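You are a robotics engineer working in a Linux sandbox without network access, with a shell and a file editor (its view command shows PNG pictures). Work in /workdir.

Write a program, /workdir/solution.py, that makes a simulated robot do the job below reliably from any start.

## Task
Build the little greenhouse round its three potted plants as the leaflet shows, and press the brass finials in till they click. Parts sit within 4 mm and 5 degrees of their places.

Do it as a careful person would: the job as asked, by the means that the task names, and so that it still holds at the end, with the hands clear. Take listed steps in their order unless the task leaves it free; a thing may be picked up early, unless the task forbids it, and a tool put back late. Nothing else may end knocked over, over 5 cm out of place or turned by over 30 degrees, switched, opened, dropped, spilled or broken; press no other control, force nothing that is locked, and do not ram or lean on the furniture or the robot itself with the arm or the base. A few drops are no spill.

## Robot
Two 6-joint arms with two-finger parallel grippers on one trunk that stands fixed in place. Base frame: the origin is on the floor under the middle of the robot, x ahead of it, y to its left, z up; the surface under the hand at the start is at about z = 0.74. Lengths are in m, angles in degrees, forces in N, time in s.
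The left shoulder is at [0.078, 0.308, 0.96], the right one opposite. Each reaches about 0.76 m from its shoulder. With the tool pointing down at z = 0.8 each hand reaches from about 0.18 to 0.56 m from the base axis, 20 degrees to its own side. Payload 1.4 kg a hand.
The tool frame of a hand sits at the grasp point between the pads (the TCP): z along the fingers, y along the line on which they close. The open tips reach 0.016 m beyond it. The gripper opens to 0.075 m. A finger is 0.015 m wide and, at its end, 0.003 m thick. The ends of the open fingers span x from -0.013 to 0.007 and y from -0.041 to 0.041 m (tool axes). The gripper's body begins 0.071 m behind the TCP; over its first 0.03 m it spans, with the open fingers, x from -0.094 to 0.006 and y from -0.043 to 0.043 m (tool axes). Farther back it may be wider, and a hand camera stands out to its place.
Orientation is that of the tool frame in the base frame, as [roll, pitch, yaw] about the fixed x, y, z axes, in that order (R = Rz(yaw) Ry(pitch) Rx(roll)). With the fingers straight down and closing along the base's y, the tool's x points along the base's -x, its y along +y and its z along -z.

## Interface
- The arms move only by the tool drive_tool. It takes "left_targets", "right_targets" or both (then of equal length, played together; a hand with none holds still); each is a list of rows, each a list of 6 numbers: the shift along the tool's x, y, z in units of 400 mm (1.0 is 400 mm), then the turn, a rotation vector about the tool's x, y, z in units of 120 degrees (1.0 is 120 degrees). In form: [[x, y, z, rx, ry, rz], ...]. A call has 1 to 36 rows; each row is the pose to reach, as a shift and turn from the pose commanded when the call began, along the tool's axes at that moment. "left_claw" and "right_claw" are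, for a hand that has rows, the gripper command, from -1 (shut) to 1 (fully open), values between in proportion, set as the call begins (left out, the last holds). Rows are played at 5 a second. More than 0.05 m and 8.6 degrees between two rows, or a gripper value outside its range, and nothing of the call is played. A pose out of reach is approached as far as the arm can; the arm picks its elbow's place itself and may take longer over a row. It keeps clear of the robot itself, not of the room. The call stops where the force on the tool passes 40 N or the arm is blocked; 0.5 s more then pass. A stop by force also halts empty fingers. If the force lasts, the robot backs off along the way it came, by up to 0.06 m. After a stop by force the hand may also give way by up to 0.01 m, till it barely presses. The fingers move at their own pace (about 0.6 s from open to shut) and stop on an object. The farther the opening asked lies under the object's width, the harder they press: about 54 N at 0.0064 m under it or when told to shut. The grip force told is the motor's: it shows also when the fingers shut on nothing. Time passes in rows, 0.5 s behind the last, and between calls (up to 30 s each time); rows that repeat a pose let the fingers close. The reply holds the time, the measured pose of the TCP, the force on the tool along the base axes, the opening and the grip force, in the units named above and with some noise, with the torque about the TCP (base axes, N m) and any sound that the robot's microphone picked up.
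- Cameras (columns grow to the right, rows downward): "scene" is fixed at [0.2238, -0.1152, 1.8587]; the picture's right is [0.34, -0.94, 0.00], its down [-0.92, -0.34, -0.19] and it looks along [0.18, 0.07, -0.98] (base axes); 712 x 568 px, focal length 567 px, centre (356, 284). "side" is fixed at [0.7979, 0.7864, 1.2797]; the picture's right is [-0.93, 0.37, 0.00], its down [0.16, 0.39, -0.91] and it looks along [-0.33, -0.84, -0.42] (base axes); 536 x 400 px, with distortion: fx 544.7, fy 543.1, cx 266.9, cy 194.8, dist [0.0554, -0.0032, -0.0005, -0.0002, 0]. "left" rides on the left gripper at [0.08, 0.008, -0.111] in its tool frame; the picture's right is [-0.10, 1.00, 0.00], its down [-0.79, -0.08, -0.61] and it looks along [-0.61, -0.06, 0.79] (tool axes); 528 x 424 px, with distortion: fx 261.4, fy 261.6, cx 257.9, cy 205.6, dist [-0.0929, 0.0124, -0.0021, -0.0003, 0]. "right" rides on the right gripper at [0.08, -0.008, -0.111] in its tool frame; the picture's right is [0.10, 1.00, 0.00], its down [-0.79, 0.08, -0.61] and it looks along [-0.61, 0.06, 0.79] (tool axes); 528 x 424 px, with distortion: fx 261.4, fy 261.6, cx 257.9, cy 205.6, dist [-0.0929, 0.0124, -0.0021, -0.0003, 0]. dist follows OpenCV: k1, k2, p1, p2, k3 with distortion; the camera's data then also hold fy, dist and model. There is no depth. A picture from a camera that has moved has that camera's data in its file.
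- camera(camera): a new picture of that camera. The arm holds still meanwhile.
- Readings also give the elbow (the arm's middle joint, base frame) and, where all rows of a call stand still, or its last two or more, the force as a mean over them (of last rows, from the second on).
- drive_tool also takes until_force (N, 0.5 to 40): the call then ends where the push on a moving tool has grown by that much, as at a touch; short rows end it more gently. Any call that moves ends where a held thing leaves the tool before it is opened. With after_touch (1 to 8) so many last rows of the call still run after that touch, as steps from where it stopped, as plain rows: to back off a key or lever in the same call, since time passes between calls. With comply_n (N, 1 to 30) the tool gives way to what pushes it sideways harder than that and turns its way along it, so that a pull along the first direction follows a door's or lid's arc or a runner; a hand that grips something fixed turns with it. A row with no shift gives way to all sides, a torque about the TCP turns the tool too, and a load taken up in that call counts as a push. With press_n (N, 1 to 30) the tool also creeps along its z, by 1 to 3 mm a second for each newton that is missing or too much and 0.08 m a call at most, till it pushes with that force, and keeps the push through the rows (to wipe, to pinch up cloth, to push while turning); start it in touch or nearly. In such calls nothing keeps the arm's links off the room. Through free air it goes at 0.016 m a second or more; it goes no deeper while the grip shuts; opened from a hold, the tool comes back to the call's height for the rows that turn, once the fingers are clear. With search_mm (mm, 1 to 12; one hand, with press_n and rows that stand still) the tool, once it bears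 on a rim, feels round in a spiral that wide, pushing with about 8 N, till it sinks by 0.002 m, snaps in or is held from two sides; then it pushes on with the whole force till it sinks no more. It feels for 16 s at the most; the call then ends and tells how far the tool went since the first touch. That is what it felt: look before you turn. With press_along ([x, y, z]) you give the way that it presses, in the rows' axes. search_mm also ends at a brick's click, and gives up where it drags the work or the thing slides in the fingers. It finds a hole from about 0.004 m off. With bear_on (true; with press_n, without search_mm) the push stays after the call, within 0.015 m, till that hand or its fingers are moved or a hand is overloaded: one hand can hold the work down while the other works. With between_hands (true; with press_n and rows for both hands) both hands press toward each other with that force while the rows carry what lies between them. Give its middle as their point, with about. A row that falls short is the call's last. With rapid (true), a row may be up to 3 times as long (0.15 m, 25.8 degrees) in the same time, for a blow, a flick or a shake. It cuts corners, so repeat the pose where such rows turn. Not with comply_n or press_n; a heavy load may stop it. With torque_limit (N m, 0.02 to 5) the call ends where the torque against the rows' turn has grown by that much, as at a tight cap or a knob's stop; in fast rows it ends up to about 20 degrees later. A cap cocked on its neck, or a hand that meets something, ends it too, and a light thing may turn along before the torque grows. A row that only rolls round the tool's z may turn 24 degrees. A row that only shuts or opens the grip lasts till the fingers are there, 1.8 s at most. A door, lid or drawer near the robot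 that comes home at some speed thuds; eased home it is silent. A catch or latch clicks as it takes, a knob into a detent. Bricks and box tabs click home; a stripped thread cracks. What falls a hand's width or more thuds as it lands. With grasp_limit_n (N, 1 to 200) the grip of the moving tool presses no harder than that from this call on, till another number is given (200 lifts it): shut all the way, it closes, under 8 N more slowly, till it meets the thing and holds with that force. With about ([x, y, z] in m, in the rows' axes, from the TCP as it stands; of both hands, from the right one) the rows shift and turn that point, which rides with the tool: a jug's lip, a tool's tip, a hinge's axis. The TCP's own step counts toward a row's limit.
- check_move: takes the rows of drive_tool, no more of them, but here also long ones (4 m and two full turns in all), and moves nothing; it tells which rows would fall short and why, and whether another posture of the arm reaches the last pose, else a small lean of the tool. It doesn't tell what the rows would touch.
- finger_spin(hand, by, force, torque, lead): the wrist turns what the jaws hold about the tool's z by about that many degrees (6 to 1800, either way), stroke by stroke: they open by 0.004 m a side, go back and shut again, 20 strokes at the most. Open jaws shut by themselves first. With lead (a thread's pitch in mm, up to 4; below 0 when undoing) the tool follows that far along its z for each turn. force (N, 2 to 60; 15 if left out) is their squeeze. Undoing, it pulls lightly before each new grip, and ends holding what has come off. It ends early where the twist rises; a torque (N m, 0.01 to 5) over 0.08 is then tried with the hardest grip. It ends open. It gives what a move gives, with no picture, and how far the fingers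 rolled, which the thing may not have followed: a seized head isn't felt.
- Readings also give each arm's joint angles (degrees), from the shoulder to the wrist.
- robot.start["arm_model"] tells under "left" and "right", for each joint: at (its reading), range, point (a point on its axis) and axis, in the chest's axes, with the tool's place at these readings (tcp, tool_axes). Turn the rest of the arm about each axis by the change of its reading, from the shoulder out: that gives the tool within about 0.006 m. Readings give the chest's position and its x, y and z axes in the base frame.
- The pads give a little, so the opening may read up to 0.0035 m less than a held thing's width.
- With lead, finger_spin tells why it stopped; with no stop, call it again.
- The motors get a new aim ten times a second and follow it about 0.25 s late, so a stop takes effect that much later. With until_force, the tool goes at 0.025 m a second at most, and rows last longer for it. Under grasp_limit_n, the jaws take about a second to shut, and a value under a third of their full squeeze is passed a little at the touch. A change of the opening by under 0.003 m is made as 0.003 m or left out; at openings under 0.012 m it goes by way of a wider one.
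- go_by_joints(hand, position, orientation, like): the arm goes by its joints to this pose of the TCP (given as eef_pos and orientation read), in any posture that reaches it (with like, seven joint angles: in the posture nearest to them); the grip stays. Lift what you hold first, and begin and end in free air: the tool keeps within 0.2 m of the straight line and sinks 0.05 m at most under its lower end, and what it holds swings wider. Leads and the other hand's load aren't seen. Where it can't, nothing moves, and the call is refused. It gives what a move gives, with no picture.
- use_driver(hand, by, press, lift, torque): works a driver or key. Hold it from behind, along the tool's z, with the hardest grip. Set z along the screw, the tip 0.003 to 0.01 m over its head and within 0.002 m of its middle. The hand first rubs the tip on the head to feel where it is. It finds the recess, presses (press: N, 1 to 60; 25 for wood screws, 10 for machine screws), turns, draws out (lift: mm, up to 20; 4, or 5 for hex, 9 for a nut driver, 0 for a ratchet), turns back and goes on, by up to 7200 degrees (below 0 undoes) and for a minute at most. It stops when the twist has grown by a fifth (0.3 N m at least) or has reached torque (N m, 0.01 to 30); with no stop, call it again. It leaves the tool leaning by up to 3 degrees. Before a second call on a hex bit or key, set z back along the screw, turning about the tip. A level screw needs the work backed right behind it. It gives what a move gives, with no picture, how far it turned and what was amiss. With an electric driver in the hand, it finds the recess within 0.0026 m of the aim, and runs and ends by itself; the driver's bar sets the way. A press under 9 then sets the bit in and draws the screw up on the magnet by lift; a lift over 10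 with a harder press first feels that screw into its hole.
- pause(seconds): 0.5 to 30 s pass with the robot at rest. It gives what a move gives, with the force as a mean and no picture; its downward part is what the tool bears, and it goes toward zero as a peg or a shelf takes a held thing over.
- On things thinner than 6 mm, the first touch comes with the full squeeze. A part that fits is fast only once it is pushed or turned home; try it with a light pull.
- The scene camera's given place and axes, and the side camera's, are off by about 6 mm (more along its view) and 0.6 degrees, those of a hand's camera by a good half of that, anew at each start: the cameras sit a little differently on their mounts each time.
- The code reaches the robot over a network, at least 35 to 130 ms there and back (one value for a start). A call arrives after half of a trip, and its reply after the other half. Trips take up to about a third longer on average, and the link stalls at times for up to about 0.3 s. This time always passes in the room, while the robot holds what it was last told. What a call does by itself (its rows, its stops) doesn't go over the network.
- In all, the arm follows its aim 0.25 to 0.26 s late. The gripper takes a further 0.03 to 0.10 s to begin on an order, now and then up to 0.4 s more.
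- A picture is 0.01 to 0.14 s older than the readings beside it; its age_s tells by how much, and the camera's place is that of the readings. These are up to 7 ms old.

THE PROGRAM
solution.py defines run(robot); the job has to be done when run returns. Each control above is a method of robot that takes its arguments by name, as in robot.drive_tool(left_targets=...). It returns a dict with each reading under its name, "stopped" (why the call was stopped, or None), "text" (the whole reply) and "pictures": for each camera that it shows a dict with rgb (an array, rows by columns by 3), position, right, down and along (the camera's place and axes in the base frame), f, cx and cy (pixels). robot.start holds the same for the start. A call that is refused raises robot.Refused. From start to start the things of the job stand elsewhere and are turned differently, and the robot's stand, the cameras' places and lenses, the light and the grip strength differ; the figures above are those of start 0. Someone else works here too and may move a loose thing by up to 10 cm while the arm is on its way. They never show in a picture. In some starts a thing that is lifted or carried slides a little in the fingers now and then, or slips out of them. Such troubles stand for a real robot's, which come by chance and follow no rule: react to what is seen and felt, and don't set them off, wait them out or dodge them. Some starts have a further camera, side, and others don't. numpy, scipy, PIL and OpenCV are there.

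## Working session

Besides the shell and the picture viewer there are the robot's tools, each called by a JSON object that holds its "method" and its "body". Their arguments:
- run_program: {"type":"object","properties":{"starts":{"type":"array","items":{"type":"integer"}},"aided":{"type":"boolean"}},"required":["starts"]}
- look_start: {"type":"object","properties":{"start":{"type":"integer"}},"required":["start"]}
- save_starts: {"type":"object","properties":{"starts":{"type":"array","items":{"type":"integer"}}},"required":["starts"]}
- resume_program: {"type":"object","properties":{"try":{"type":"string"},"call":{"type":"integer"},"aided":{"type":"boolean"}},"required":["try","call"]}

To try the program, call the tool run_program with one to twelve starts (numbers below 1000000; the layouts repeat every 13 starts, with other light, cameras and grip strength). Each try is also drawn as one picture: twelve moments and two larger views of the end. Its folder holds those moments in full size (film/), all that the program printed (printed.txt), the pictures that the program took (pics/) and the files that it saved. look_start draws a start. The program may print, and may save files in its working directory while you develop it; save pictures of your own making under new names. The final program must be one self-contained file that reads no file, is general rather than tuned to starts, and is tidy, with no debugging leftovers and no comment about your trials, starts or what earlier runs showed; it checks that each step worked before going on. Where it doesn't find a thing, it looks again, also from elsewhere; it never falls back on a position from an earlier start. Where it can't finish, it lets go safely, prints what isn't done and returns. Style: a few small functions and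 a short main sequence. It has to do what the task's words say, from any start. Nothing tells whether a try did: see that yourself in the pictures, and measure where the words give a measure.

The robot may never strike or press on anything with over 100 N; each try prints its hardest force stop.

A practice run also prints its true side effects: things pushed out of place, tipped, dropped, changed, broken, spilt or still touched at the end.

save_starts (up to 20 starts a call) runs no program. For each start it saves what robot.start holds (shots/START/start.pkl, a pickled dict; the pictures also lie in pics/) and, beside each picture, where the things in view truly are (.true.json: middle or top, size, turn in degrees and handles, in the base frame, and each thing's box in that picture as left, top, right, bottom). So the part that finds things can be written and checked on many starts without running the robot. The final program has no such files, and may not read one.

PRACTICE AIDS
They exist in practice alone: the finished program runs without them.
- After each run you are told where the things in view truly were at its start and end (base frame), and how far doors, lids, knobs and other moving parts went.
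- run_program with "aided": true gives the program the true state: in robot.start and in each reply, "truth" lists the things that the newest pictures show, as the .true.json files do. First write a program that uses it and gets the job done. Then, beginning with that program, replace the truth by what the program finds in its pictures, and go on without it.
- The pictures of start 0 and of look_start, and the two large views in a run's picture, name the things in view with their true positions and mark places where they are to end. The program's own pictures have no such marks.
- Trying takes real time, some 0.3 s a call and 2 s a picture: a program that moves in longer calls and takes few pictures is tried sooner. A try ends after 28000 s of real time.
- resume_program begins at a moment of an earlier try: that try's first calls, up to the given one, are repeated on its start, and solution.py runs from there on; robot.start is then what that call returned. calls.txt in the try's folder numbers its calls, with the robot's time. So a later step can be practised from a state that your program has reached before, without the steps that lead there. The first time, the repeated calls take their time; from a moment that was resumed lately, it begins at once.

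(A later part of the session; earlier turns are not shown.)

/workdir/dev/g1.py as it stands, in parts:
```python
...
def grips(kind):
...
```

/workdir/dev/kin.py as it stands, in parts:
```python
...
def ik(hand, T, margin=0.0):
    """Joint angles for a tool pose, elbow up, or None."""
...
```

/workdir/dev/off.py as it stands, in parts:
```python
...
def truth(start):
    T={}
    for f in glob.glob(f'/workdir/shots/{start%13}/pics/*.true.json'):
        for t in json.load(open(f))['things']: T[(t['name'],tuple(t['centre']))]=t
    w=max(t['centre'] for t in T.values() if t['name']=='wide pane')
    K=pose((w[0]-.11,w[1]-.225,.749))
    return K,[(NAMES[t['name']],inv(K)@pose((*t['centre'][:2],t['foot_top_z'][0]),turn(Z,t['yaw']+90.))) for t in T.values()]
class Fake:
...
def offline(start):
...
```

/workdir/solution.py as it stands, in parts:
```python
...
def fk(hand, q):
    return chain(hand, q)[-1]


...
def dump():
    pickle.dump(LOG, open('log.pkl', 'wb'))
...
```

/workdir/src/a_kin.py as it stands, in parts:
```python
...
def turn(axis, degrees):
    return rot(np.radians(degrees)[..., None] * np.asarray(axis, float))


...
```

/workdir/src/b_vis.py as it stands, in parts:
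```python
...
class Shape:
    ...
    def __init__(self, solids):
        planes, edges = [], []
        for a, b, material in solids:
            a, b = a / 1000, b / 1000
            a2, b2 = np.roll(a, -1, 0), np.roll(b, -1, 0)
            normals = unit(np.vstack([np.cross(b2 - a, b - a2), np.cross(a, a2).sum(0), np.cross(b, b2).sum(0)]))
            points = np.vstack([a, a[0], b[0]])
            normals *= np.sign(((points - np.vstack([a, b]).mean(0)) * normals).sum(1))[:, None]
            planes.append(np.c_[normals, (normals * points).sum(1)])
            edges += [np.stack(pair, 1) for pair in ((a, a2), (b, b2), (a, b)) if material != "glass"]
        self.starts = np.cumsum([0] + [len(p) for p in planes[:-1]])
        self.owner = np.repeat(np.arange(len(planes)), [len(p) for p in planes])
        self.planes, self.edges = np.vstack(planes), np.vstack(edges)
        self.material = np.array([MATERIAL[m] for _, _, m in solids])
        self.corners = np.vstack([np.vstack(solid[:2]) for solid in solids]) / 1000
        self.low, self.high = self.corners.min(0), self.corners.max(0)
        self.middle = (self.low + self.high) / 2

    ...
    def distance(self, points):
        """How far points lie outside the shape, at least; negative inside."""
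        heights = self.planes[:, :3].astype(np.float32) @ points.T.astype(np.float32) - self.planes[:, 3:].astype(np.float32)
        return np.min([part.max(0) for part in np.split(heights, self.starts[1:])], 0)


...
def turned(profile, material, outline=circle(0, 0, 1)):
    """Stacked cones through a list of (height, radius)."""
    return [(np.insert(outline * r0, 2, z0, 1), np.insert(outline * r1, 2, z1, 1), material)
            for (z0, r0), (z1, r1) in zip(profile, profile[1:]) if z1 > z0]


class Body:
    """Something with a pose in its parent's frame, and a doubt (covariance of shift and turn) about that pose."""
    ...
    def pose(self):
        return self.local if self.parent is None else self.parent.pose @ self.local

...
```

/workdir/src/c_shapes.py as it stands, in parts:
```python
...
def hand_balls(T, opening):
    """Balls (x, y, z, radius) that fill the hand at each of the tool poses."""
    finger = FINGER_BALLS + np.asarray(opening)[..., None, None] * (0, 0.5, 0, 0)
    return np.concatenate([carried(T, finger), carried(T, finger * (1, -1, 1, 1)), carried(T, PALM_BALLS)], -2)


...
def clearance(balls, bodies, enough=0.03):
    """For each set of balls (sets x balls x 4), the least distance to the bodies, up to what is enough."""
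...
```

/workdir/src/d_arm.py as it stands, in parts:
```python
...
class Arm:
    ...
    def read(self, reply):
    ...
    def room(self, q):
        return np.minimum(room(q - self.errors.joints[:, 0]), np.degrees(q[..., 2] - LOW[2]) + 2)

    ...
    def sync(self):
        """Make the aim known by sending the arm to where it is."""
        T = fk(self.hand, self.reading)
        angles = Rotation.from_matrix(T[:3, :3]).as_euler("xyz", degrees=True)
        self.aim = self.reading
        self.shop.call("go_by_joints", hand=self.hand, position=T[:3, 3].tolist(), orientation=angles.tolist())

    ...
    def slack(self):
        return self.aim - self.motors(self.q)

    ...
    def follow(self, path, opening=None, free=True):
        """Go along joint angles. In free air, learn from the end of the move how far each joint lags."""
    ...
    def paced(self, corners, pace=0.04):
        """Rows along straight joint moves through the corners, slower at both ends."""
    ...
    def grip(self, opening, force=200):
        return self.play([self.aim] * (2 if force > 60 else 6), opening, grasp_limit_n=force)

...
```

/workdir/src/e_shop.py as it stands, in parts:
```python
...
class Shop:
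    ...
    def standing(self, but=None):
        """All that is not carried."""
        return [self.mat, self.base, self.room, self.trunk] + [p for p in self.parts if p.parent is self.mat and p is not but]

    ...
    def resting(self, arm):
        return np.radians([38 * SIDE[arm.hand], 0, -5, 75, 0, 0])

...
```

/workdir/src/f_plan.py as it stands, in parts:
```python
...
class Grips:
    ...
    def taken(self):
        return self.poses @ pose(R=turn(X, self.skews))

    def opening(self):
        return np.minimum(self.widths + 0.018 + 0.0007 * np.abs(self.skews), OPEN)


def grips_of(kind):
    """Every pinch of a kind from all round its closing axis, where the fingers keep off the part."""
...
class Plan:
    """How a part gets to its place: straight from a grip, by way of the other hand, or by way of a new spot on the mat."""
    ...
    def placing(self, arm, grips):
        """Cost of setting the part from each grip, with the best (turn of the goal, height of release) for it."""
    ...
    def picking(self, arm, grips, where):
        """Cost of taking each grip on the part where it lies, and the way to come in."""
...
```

```bash
cd /workdir && cat > dev/g4.py <<'EOF'
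exec(open('/workdir/dev/off.py').read())
shop=offline(0)
for n in ('finial','red','post'):
    g=grips_of(KINDS[n]);print(n,len(g),np.unique(np.round(np.degrees(np.arccos(np.clip(-g.poses[:,2,2],-1,1))))))
name,place,depth=[s for s in STEPS if s[0]=='finial'][0]
part=[p for p in shop.parts if p.name=='finial'][0]
plan=Plan(shop,part,place,depth/1000)
for arm in shop.arms:
    print(plan.placing(arm,plan.grips)[0])
    g=plan.grips.turned(part.kind.turns)
    c=plan.picking(arm,g,part.pose)[0];print(np.isfinite(c).sum(),c.min())
    T=pose(0.003*Z)@part.pose@g.taken();ok=np.abs(T[:,2,1])<.1
    print(ok.sum(), np.sort(clearance(hand_balls(T[ok],g.opening()[ok]),plan.bodies))[-10:]*1000,np.sort(clearance(hand_balls(T[ok],g.opening()[ok]),[part]))[-10:]*1000)
EOF
python dev/g4.py; python - <<'EOF'
exec(open('/workdir/dev/off.py').read())
for s in range(13):
    K,L=truth(s)
    print(s,K[:2,3],[(n,tuple(np.round(T[:3,3]*1000).astype(int).tolist())) for n,T in L if n in LOOSE])
EOF
```

```text
finial 6 [0. 8.]
red 82 [  0.   8.  15.  23.  30.  38.  53.  60.  68.  75.  82.  90.  98. 105. 112. 120. 128. 135. 142. 150. 158. 165. 172. 180.]
post 364 [  0.   8.  15.  23.  30.  38.  45.  53.  60.  68.  75.  82.  90.  98. 105. 112. 120. 128. 135. 142. 150. 158. 165. 172. 180.]
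[inf inf inf inf inf inf]
0 inf
12 [-43.7  -43.7  -28.45 -28.45 -22.27 -22.27 -19.26 -19.26 -19.   -19.  ] [4.45 4.45 4.58 4.58 4.63 4.63 5.14 5.14 5.14 5.14]
[inf inf inf inf inf inf]
0 inf
12 [-43.7  -43.7  -28.45 -28.45 -22.27 -22.27 -19.26 -19.26 -19.   -19.  ] [4.45 4.45 4.58 4.58 4.63 4.63 5.14 5.14 5.14 5.14]
0 [ 0.56 -0.12] [('blue', (-132, 65, 0)), ('red', (-14, 313, 0)), ('yellow', (-132, -78, 0)), ('eaves', (65, -255, 0)), ('ridge', (-113, -360, 0)), ('roof', (-65, -225, 0))]
1 [ 0.46 -0.02] [('blue', (-117, -92, 0)), ('red', (-199, 96, 0)), ('yellow', (-158, 7, 0)), ('eaves', (65, -255, 0)), ('ridge', (-113, -360, 0)), ('roof', (-65, -225, 0))]
2 [ 0.51 -0.12] [('blue', (-118, -40, 0)), ('red', (-132, 43, 0)), ('yellow', (-213, -30, 0)), ('eaves', (141, -306, 0)), ('ridge', (-234, -179, -9)), ('roof', (-18, -206, 0))]
3 [0.56 0.04] [('blue', (-235, -77, -9)), ('red', (-210, 227, 0)), ('yellow', (-155, -69, 0)), ('eaves', (77, -309, 0)), ('ridge', (-140, -356, 0)), ('roof', (-65, -225, 0))]
4 [ 0.46 -0.07] [('blue', (-102, -35, 0)), ('red', (-234, -32, -9)), ('yellow', (-212, 176, 0)), ('eaves', (65, -255, 0)), ('ridge', (-113, -360, 0)), ('roof', (-40, -216, 0))]
5 [ 0.51 -0.02] [('blue', (-142, -215, 0)), ('red', (-233, 386, -9)), ('yellow', (29, -181, 0)), ('eaves', (73, -291, 0)), ('ridge', (-37, -388, 0)), ('roof', (-65, -225, 0))]
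6 [ 0.56 -0.02] [('blue', (-160, -347, 0)), ('red', (-139, 54, 0)), ('yellow', (-232, 1, -9)), ('eaves', (65, -255, 0)), ('ridge', (-88, -399, 0)), ('roof', (-65, -225, 0))]
7 [ 0.56 -0.07] [('blue', (-214, -39, 0)), ('red', (-190, 88, 0)), ('yellow', (-108, -1, 0)), ('eaves', (92, -311, 0)), ('ridge', (-113, -360, 0)), ('roof', (-34, -154, 0))]
8 [ 0.51 -0.07] [('blue', (-235, 30, -9)), ('red', (-144, 115, 0)), ('yellow', (44, -150, 0)), ('eaves', (60, -306, 0)), ('ridge', (-113, -360, 0)), ('roof', (-65, -225, 0))]
9 [0.46 0.04] [('blue', (-189, 61, 0)), ('red', (-213, -102, 0)), ('yellow', (-17, 141, 0)), ('eaves', (65, -255, 0)), ('ridge', (-113, -360, 0)), ('roof', (-65, -225, 0))]
10 [0.56 0.04] [('blue', (-128, 99, 0)), ('red', (-211, 187, 0)), ('yellow', (-120, -35, 0)), ('eaves', (65, -255, 0)), ('ridge', (-83, -380, 0)), ('roof', (-38, -259, 0))]
11 [0.51 0.04] [('blue', (-205, -103, 0)), ('red', (-213, 190, 0)), ('yellow', (-121, -42, 0)), ('eaves', (65, -255, 0)), ('ridge', (-174, -349, 0)), ('roof', (-65, -225, 0))]
12 [ 0.56 -0.02] [('blue', (-145, -95, 0)), ('red', (-146, 113, 0)), ('yellow', (-234, -54, -9)), ('eaves', (61, -217, 0)), ('ridge', (-131, -365, 0)), ('roof', (-77, -230, 0))]
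```

```bash
cd /workdir && cat > dev/g4.py <<'EOF'
exec(open('/workdir/dev/off.py').read())
k=KINDS['finial'];part=[Body('p',k.shape)]
R=np.c_[np.cross(Y,-Z),Y,-Z]@turn(Y,np.arange(-180,180,15.))
T=pose(mm(0,0,19),R)@pose(mm(0,0,-12))
b=hand_balls(T,np.full(len(T),.02));deep=np.arange(b.shape[1])>=2*len(FINGER_BALLS)
print(clearance(b[:,~deep],part)*1000,clearance(b[:,deep],part)*1000)
print(k.shape.distance(mm((0,10,19),(0,20,19),(30,10,19),(30,0,19),(0,0,60),(0,0,-20)))*1000)
print(k.shape.planes[:20])
EOF
python dev/g4.py
```

```text
[-0.08  0.2  -0.23  1.21  0.91  1.19  0.8   1.36  1.71  1.39  1.32  1.96  2.12  1.85  1.54  1.04  1.24  1.39  0.86 -0.05  0.04  0.41  0.37  0.58] [30. 30. 30. 30. 30. 30. 30. 30. 30. 30. 30. 30. 30. 30. 30. 30. 30. 30. 30. 30. 30. 30. 30. 30.]
[ 4.    7.02 15.12 14.03 26.   20.  ]
[[ 0.86  0.36 -0.37  0.  ]
 [ 0.66  0.66 -0.37  0.  ]
 [ 0.36  0.86 -0.37  0.  ]
 [ 0.    0.93 -0.37  0.  ]
 [-0.36  0.86 -0.37  0.  ]
 [-0.66  0.66 -0.37  0.  ]
 [-0.86  0.36 -0.37  0.  ]
 [-0.93  0.   -0.37  0.  ]
 [-0.86 -0.36 -0.37  0.  ]
 [-0.66 -0.66 -0.37  0.  ]
 [-0.36 -0.86 -0.37  0.  ]
 [-0.   -0.93 -0.37  0.  ]
 [ 0.36 -0.86 -0.37  0.  ]
 [ 0.66 -0.66 -0.37  0.  ]
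 [ 0.86 -0.36 -0.37  0.  ]
 [ 0.93 -0.   -0.37  0.  ]
 [-0.   -0.   -1.    0.  ]
 [-0.    0.    1.    0.  ]
 [ 0.92  0.38  0.    0.  ]
 [ 0.71  0.71  0.    0.  ]]
```

```bash
cd /workdir && python - <<'EOF'
import re
s=open('src/b_vis.py').read()
s=s.replace("""            planes.append(np.c_[normals, (normals * points).sum(1)])
""","""            normals = np.vstack([normals] + [n for n in np.r_[np.eye(3), -np.eye(3)] if (normals @ n).max() < 0.97])
            planes.append(np.c_[normals, (normals @ np.vstack([a, b]).T).max(1)])
""")
open('src/b_vis.py','w').write(s)
EOF
python dev/g4.py | head -2; cat > dev/g5.py <<'EOF'
exec(open('/workdir/dev/off.py').read())
shop=offline(0)
part=[p for p in shop.parts if p.name=='red'][0]
rng=np.random.default_rng(0)
n=40000
for op in (59,53,49):
  for arm in shop.arms[:1]:
    yaw,tilt=rng.uniform(0,360,n),rng.uniform(-70,50,n)
    T=part.pose@pose(mm(0,0,33),turn(Z,yaw)@turn(Y,180+tilt))@pose(mm(0,0,-7))
    q=arm.ik(T);ok=arm.room(q)>3
    c=clearance(hand_balls(T[ok],np.full(ok.sum(),op/1000)),shop.standing(but=part))
    for i in np.argsort(-c)[:3]: print(op,c[i]*1000,yaw[ok][i],tilt[ok][i],np.degrees(q[ok][i]))
EOF
python dev/g5.py; python dev/g3.py 1 2
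```

```text
[3.98 3.98 3.98 3.98 3.98 3.98 3.98 3.98 3.98 3.98 3.98 3.98 3.98 3.98 3.98 3.98 3.98 3.98 3.98 3.98 3.98 3.98 3.98 3.98] [30. 30. 30. 30. 30. 30. 30. 30. 30. 30. 30. 30. 30. 30. 30. 30. 30. 30. 30. 30. 30. 30. 30. 30.]
[ 4.06 14.06 24.06 24.06 26.   20.  ]
59 4.150763586163521 139.56271630404814 -18.769038957083318 [-10.23  60.31 -33.6   62.68 -18.76  88.11]
59 4.103800173997878 140.5384583266876 -17.52112818597729 [-10.68  60.12 -33.28  62.15 -17.49  86.63]
59 4.009496909876665 138.633930144036 -18.48869610918392 [-10.33  60.5  -33.98  63.16 -18.49  88.99]
53 3.351094093322753 141.56689855544008 -19.733113849272343 [ -9.88  59.87 -32.68  61.58 -19.7   86.33]
53 3.3283884489536275 145.41682465682777 -21.850501523964745 [ -9.14  58.81 -30.46  59.02 -21.7   82.94]
53 3.1108761990070333 141.36694954189588 -19.437970283480432 [ -9.99  59.92 -32.79  61.7  -19.4   86.44]
49 3.4971595406532283 144.63595230311722 -22.007427293122966 [ -9.08  59.02 -30.84  59.52 -21.89  83.84]
49 3.266934737563133 144.05016617902507 -21.557783715163687 [ -9.24  59.2  -31.23  59.95 -21.46  84.32]
49 3.1793736517429347 143.92547303064117 -21.864428792244816 [ -9.13  59.22 -31.24  60.   -21.78  84.56]
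START 1 [ 0.46 -0.02]
  red      1.9 l tilt  15 skew   0 > place 1.6 tilt  15 drop 0 at [-0.47  1.75 39.76] (0.5s)
  blue     1.9 l tilt  15 skew   0 > place 1.6 tilt  15 drop 0 at [ 1.75 -0.47 39.76] (0.3s)
  yellow   1.9 r tilt  15 skew   0 > place 1.6 tilt  15 drop 0 at [ 0.47  1.75 39.76] (0.3s)
  post     1.0 l tilt  15 skew   0 > place 1.0 tilt  15 drop 0 at [ 0.    0.78 94.9 ] (0.8s)
  post     1.5 l tilt  38 skew   0 > place 1.5 tilt  38 drop 0 at [-1.83  0.   77.38] (0.7s)
  post     1.0 l tilt   8 skew   0 > place 1.0 tilt   8 drop 0 at [-0.39  0.   77.97] (0.4s)
  post     1.2 l tilt  23 skew   0 > place 1.2 tilt  23 drop 0 at [-1.15  0.   94.77] (0.3s)
  wide     1.6 l tilt  53 skew   0 > place 1.6 tilt  53 drop 0 at [ 0.    6.35 92.87] (2.3s)
  wide     1.7 l tilt  23 skew  -4 > place 1.0 tilt  23 drop 0 at [ 0.    3.06 95.39] (1.1s)
  narrow   1.7 l tilt  45 skew   0 > place 1.7 tilt  45 drop 0 at [-0.   -6.34 93.66] (0.7s)
  narrow   1.0 l tilt  23 skew   0 > place 1.0 tilt  23 drop 0 at [ 0.    3.06 95.39] (0.4s)
  eaves    2.2 r tilt   8 skew   0 > place 0.9 tilt   8 drop 0 at [-46.    -1.44  17.91] (0.2s)
  gable    1.1 r tilt  23 skew   0 > place 1.1 tilt  23 drop 0 at [-0.   -2.68 38.47] (0.3s)
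  gable    0.9 l tilt  15 skew   0 > place 0.9 tilt  15 drop 0 at [ 0.    1.81 38.76] (0.2s)
  ridge    1.6 r tilt  23 skew   0 > place 1.0 tilt  23 drop 0 at [ 0.    3.44 19.31] (0.1s)
  finial   3.8 r tilt  52 skew   0 > place 1.5 tilt  38 drop 0 at [-7.31  0.   28.52] (0.6s)
  FAIL finial
  roof     1.9 r tilt  53 skew   0 > place 1.4 tilt  28 drop 0 at [-6.87 -3.97 20.09] (0.5s)
  roof     1.1 r tilt  15 skew   0 > place 0.9 tilt  17 drop 0 at [-2.59  0.   23.66] (0.5s)
START 2 [ 0.51 -0.12]
  red      1.9 r tilt  15 skew   0 > place 1.6 tilt  15 drop 0 at [-0.47  1.75 39.76] (0.4s)
  blue     1.9 r tilt  15 skew   0 > place 1.6 tilt  15 drop 0 at [-1.75 -0.47 39.76] (0.3s)
  yellow   1.9 r tilt  15 skew   0 > place 1.6 tilt  15 drop 0 at [ 0.47 -1.75 39.76] (0.3s)
  post     1.5 l tilt  38 skew   0 > place 1.5 tilt  38 drop 0 at [-1.83  0.   77.38] (0.9s)
  post     4.0 r tilt  75 skew   0 > place 2.2 tilt  75 drop 0 at [-0.   -2.9  92.78] (0.6s)
  post     1.2 l tilt  23 skew   0 > place 1.2 tilt  23 drop 0 at [-1.15  0.   94.77] (0.4s)
  post     1.9 l tilt  60 skew   0 > place 1.9 tilt  60 drop 0 at [-2.6  0.  76.5] (0.2s)
  wide     2.9 l tilt  75 skew   0 > place 2.9 tilt  75 drop 0 at [ -0.   -16.27  97.07] (1.1s)
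  wide     2.9 l tilt  53 skew  -8 > place 1.6 tilt  53 drop 0 at [ 0.    6.35 92.87] (0.7s)
  narrow   1.9 r tilt  53 skew   0 > place 1.8 tilt  53 drop 0 at [ 0.    5.65 92.87] (0.6s)
  narrow   1.7 l tilt  45 skew   0 > place 1.7 tilt  45 drop 0 at [-0.   -6.34 93.66] (0.4s)
  eaves    3.0 r tilt  30 skew   0 > place 1.1 tilt  30 drop 0 at [46.    5.5  16.53] (0.2s)
  gable    0.9 r tilt  15 skew   0 > place 0.9 tilt  15 drop 0 at [-0.   -1.81 38.76] (0.3s)
  gable    1.1 r tilt  23 skew   0 > place 1.1 tilt  23 drop 0 at [-0.   -2.68 38.47] (0.2s)
  ridge    3.5 r tilt  30 skew   0 > place 2.3 tilt  30 drop 0 at [ -0.   -40.5   18.79] (0.1s)
  finial   2.9 l tilt   0 skew   0 > place 1.9 tilt  90 drop 0 at [-12.   0.  19.] (0.4s)
  finial   4.2 r tilt  22 skew   0 > place 2.1 tilt  68 drop 0 at [-11.09   0.    23.59] (0.2s)
  roof     1.6 r tilt  53 skew   0 > place 1.4 tilt  28 drop 0 at [ 6.87  3.97 20.09] (0.4s)
  roof     1.2 r tilt   8 skew   0 > place 1.1 tilt  24 drop 0 at [-1.31  0.   23.91] (0.4s)
```

```bash
cd /workdir && cat > dev/build.py <<'EOF'
"""build solution.py: python dev/build.py [extra files appended]"""
import glob,sys
s=''.join(open(f).read() for f in sorted(glob.glob('/workdir/src/[a-z]_*.py')))
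for f in sys.argv[1:]: s+='\n\n'+open(f).read()
open('/workdir/solution.py','w').write(s)
EOF
cat > dev/t1.py <<'EOF'
import pickle
def run(robot):
    shop=Shop(robot);out={}
    for arm in shop.arms: arm.sync()
    for arm in shop.arms:
        arm.follow(arm.paced(np.array([arm.q,shop.resting(arm)])))
        print(np.degrees(arm.q).round(2),np.degrees(arm.slack()).round(2),arm.body.pose[:3,3])
    out['scene']=robot.camera(camera='scene')['pictures']['scene']
    for arm in shop.arms:
        for op in (0.075,0.0):
            arm.grip(op)
            out[arm.hand,op]=(robot.camera(camera=arm.hand)['pictures'][arm.hand],arm.opening,arm.reading)
    pickle.dump(out,open('log.pkl','wb'))
EOF
python dev/build.py dev/t1.py; python - <<'EOF'
exec(open('/workdir/dev/off.py').read())
for s in range(13):
    st=Fake(s).start;p=st['pictures']['scene'];print(s,np.array(p['position']),np.array(p['along']),p['f'],p['rgb'].shape,np.array(st['left_eef_pos']),np.array(st['right_eef_pos']))
print(fk('left',np.radians([38,0,-5,75,0,0])))
EOF
```

```text
0 [ 0.22 -0.12  1.86] [ 0.18  0.07 -0.98] 566.9 (568, 712, 3) [0.29 0.42 0.97] [ 0.32 -0.23  0.97]
1 [0.16 0.17 1.84] [ 0.24 -0.13 -0.96] 667.5 (568, 712, 3) [0.27 0.45 0.97] [ 0.3  -0.15  0.97]
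2 [0.1  0.09 1.92] [ 0.28 -0.15 -0.95] 691.0 (568, 712, 3) [0.29 0.41 0.97] [ 0.32 -0.23  1.01]
3 [0.2  0.03 1.9 ] [ 0.19  0.05 -0.98] 629.5 (568, 712, 3) [0.26 0.47 1.02] [ 0.26 -0.09  1.01]
4 [0.11 0.12 1.84] [ 0.28 -0.14 -0.95] 671.4 (568, 712, 3) [0.29 0.42 1.  ] [ 0.29 -0.17  1.01]
5 [0.18 0.3  1.81] [ 0.2  -0.25 -0.95] 638.7 (568, 712, 3) [0.28 0.44 0.97] [ 0.33 -0.22  0.97]
6 [ 0.29 -0.26  1.8 ] [ 0.17  0.23 -0.96] 431.8 (568, 712, 3) [0.28 0.43 0.97] [ 0.3  -0.15  0.97]
7 [0.05 0.11 1.86] [ 0.39 -0.1  -0.92] 668.6 (568, 712, 3) [0.28 0.43 0.97] [ 0.33 -0.23  0.99]
8 [ 0.35 -0.1   1.93] [ 0.    0.08 -1.  ] 499.9 (568, 712, 3) [0.28 0.43 0.97] [ 0.33 -0.22  0.97]
9 [0.08 0.22 1.82] [ 0.29 -0.11 -0.95] 681.7 (568, 712, 3) [0.24 0.48 1.01] [ 0.31 -0.11  0.97]
10 [0.29 0.27 1.8 ] [ 0.22 -0.15 -0.96] 599.8 (568, 712, 3) [0.24 0.48 0.97] [ 0.26 -0.09  0.99]
11 [0.16 0.27 1.83] [ 0.28 -0.19 -0.94] 679.0 (568, 712, 3) [0.26 0.47 0.97] [ 0.32 -0.09  0.97]
12 [0.09 0.04 2.17] [ 0.28 -0.   -0.96] 780.3 (568, 712, 3) [0.27 0.45 1.  ] [ 0.29 -0.16  1.01]
[[-0.74 -0.62  0.27  0.3 ]
 [-0.58  0.79  0.21  0.48]
 [-0.34  0.   -0.94  1.06]
 [ 0.    0.    0.    1.  ]]
```

```bash
cd /workdir && sed -i 's/38 \* SIDE\[arm.hand\], 0, -5, 75/55 * SIDE[arm.hand], 0, -5, 75/' src/e_shop.py && python dev/build.py dev/t1.py
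```

```text
(no output)
```

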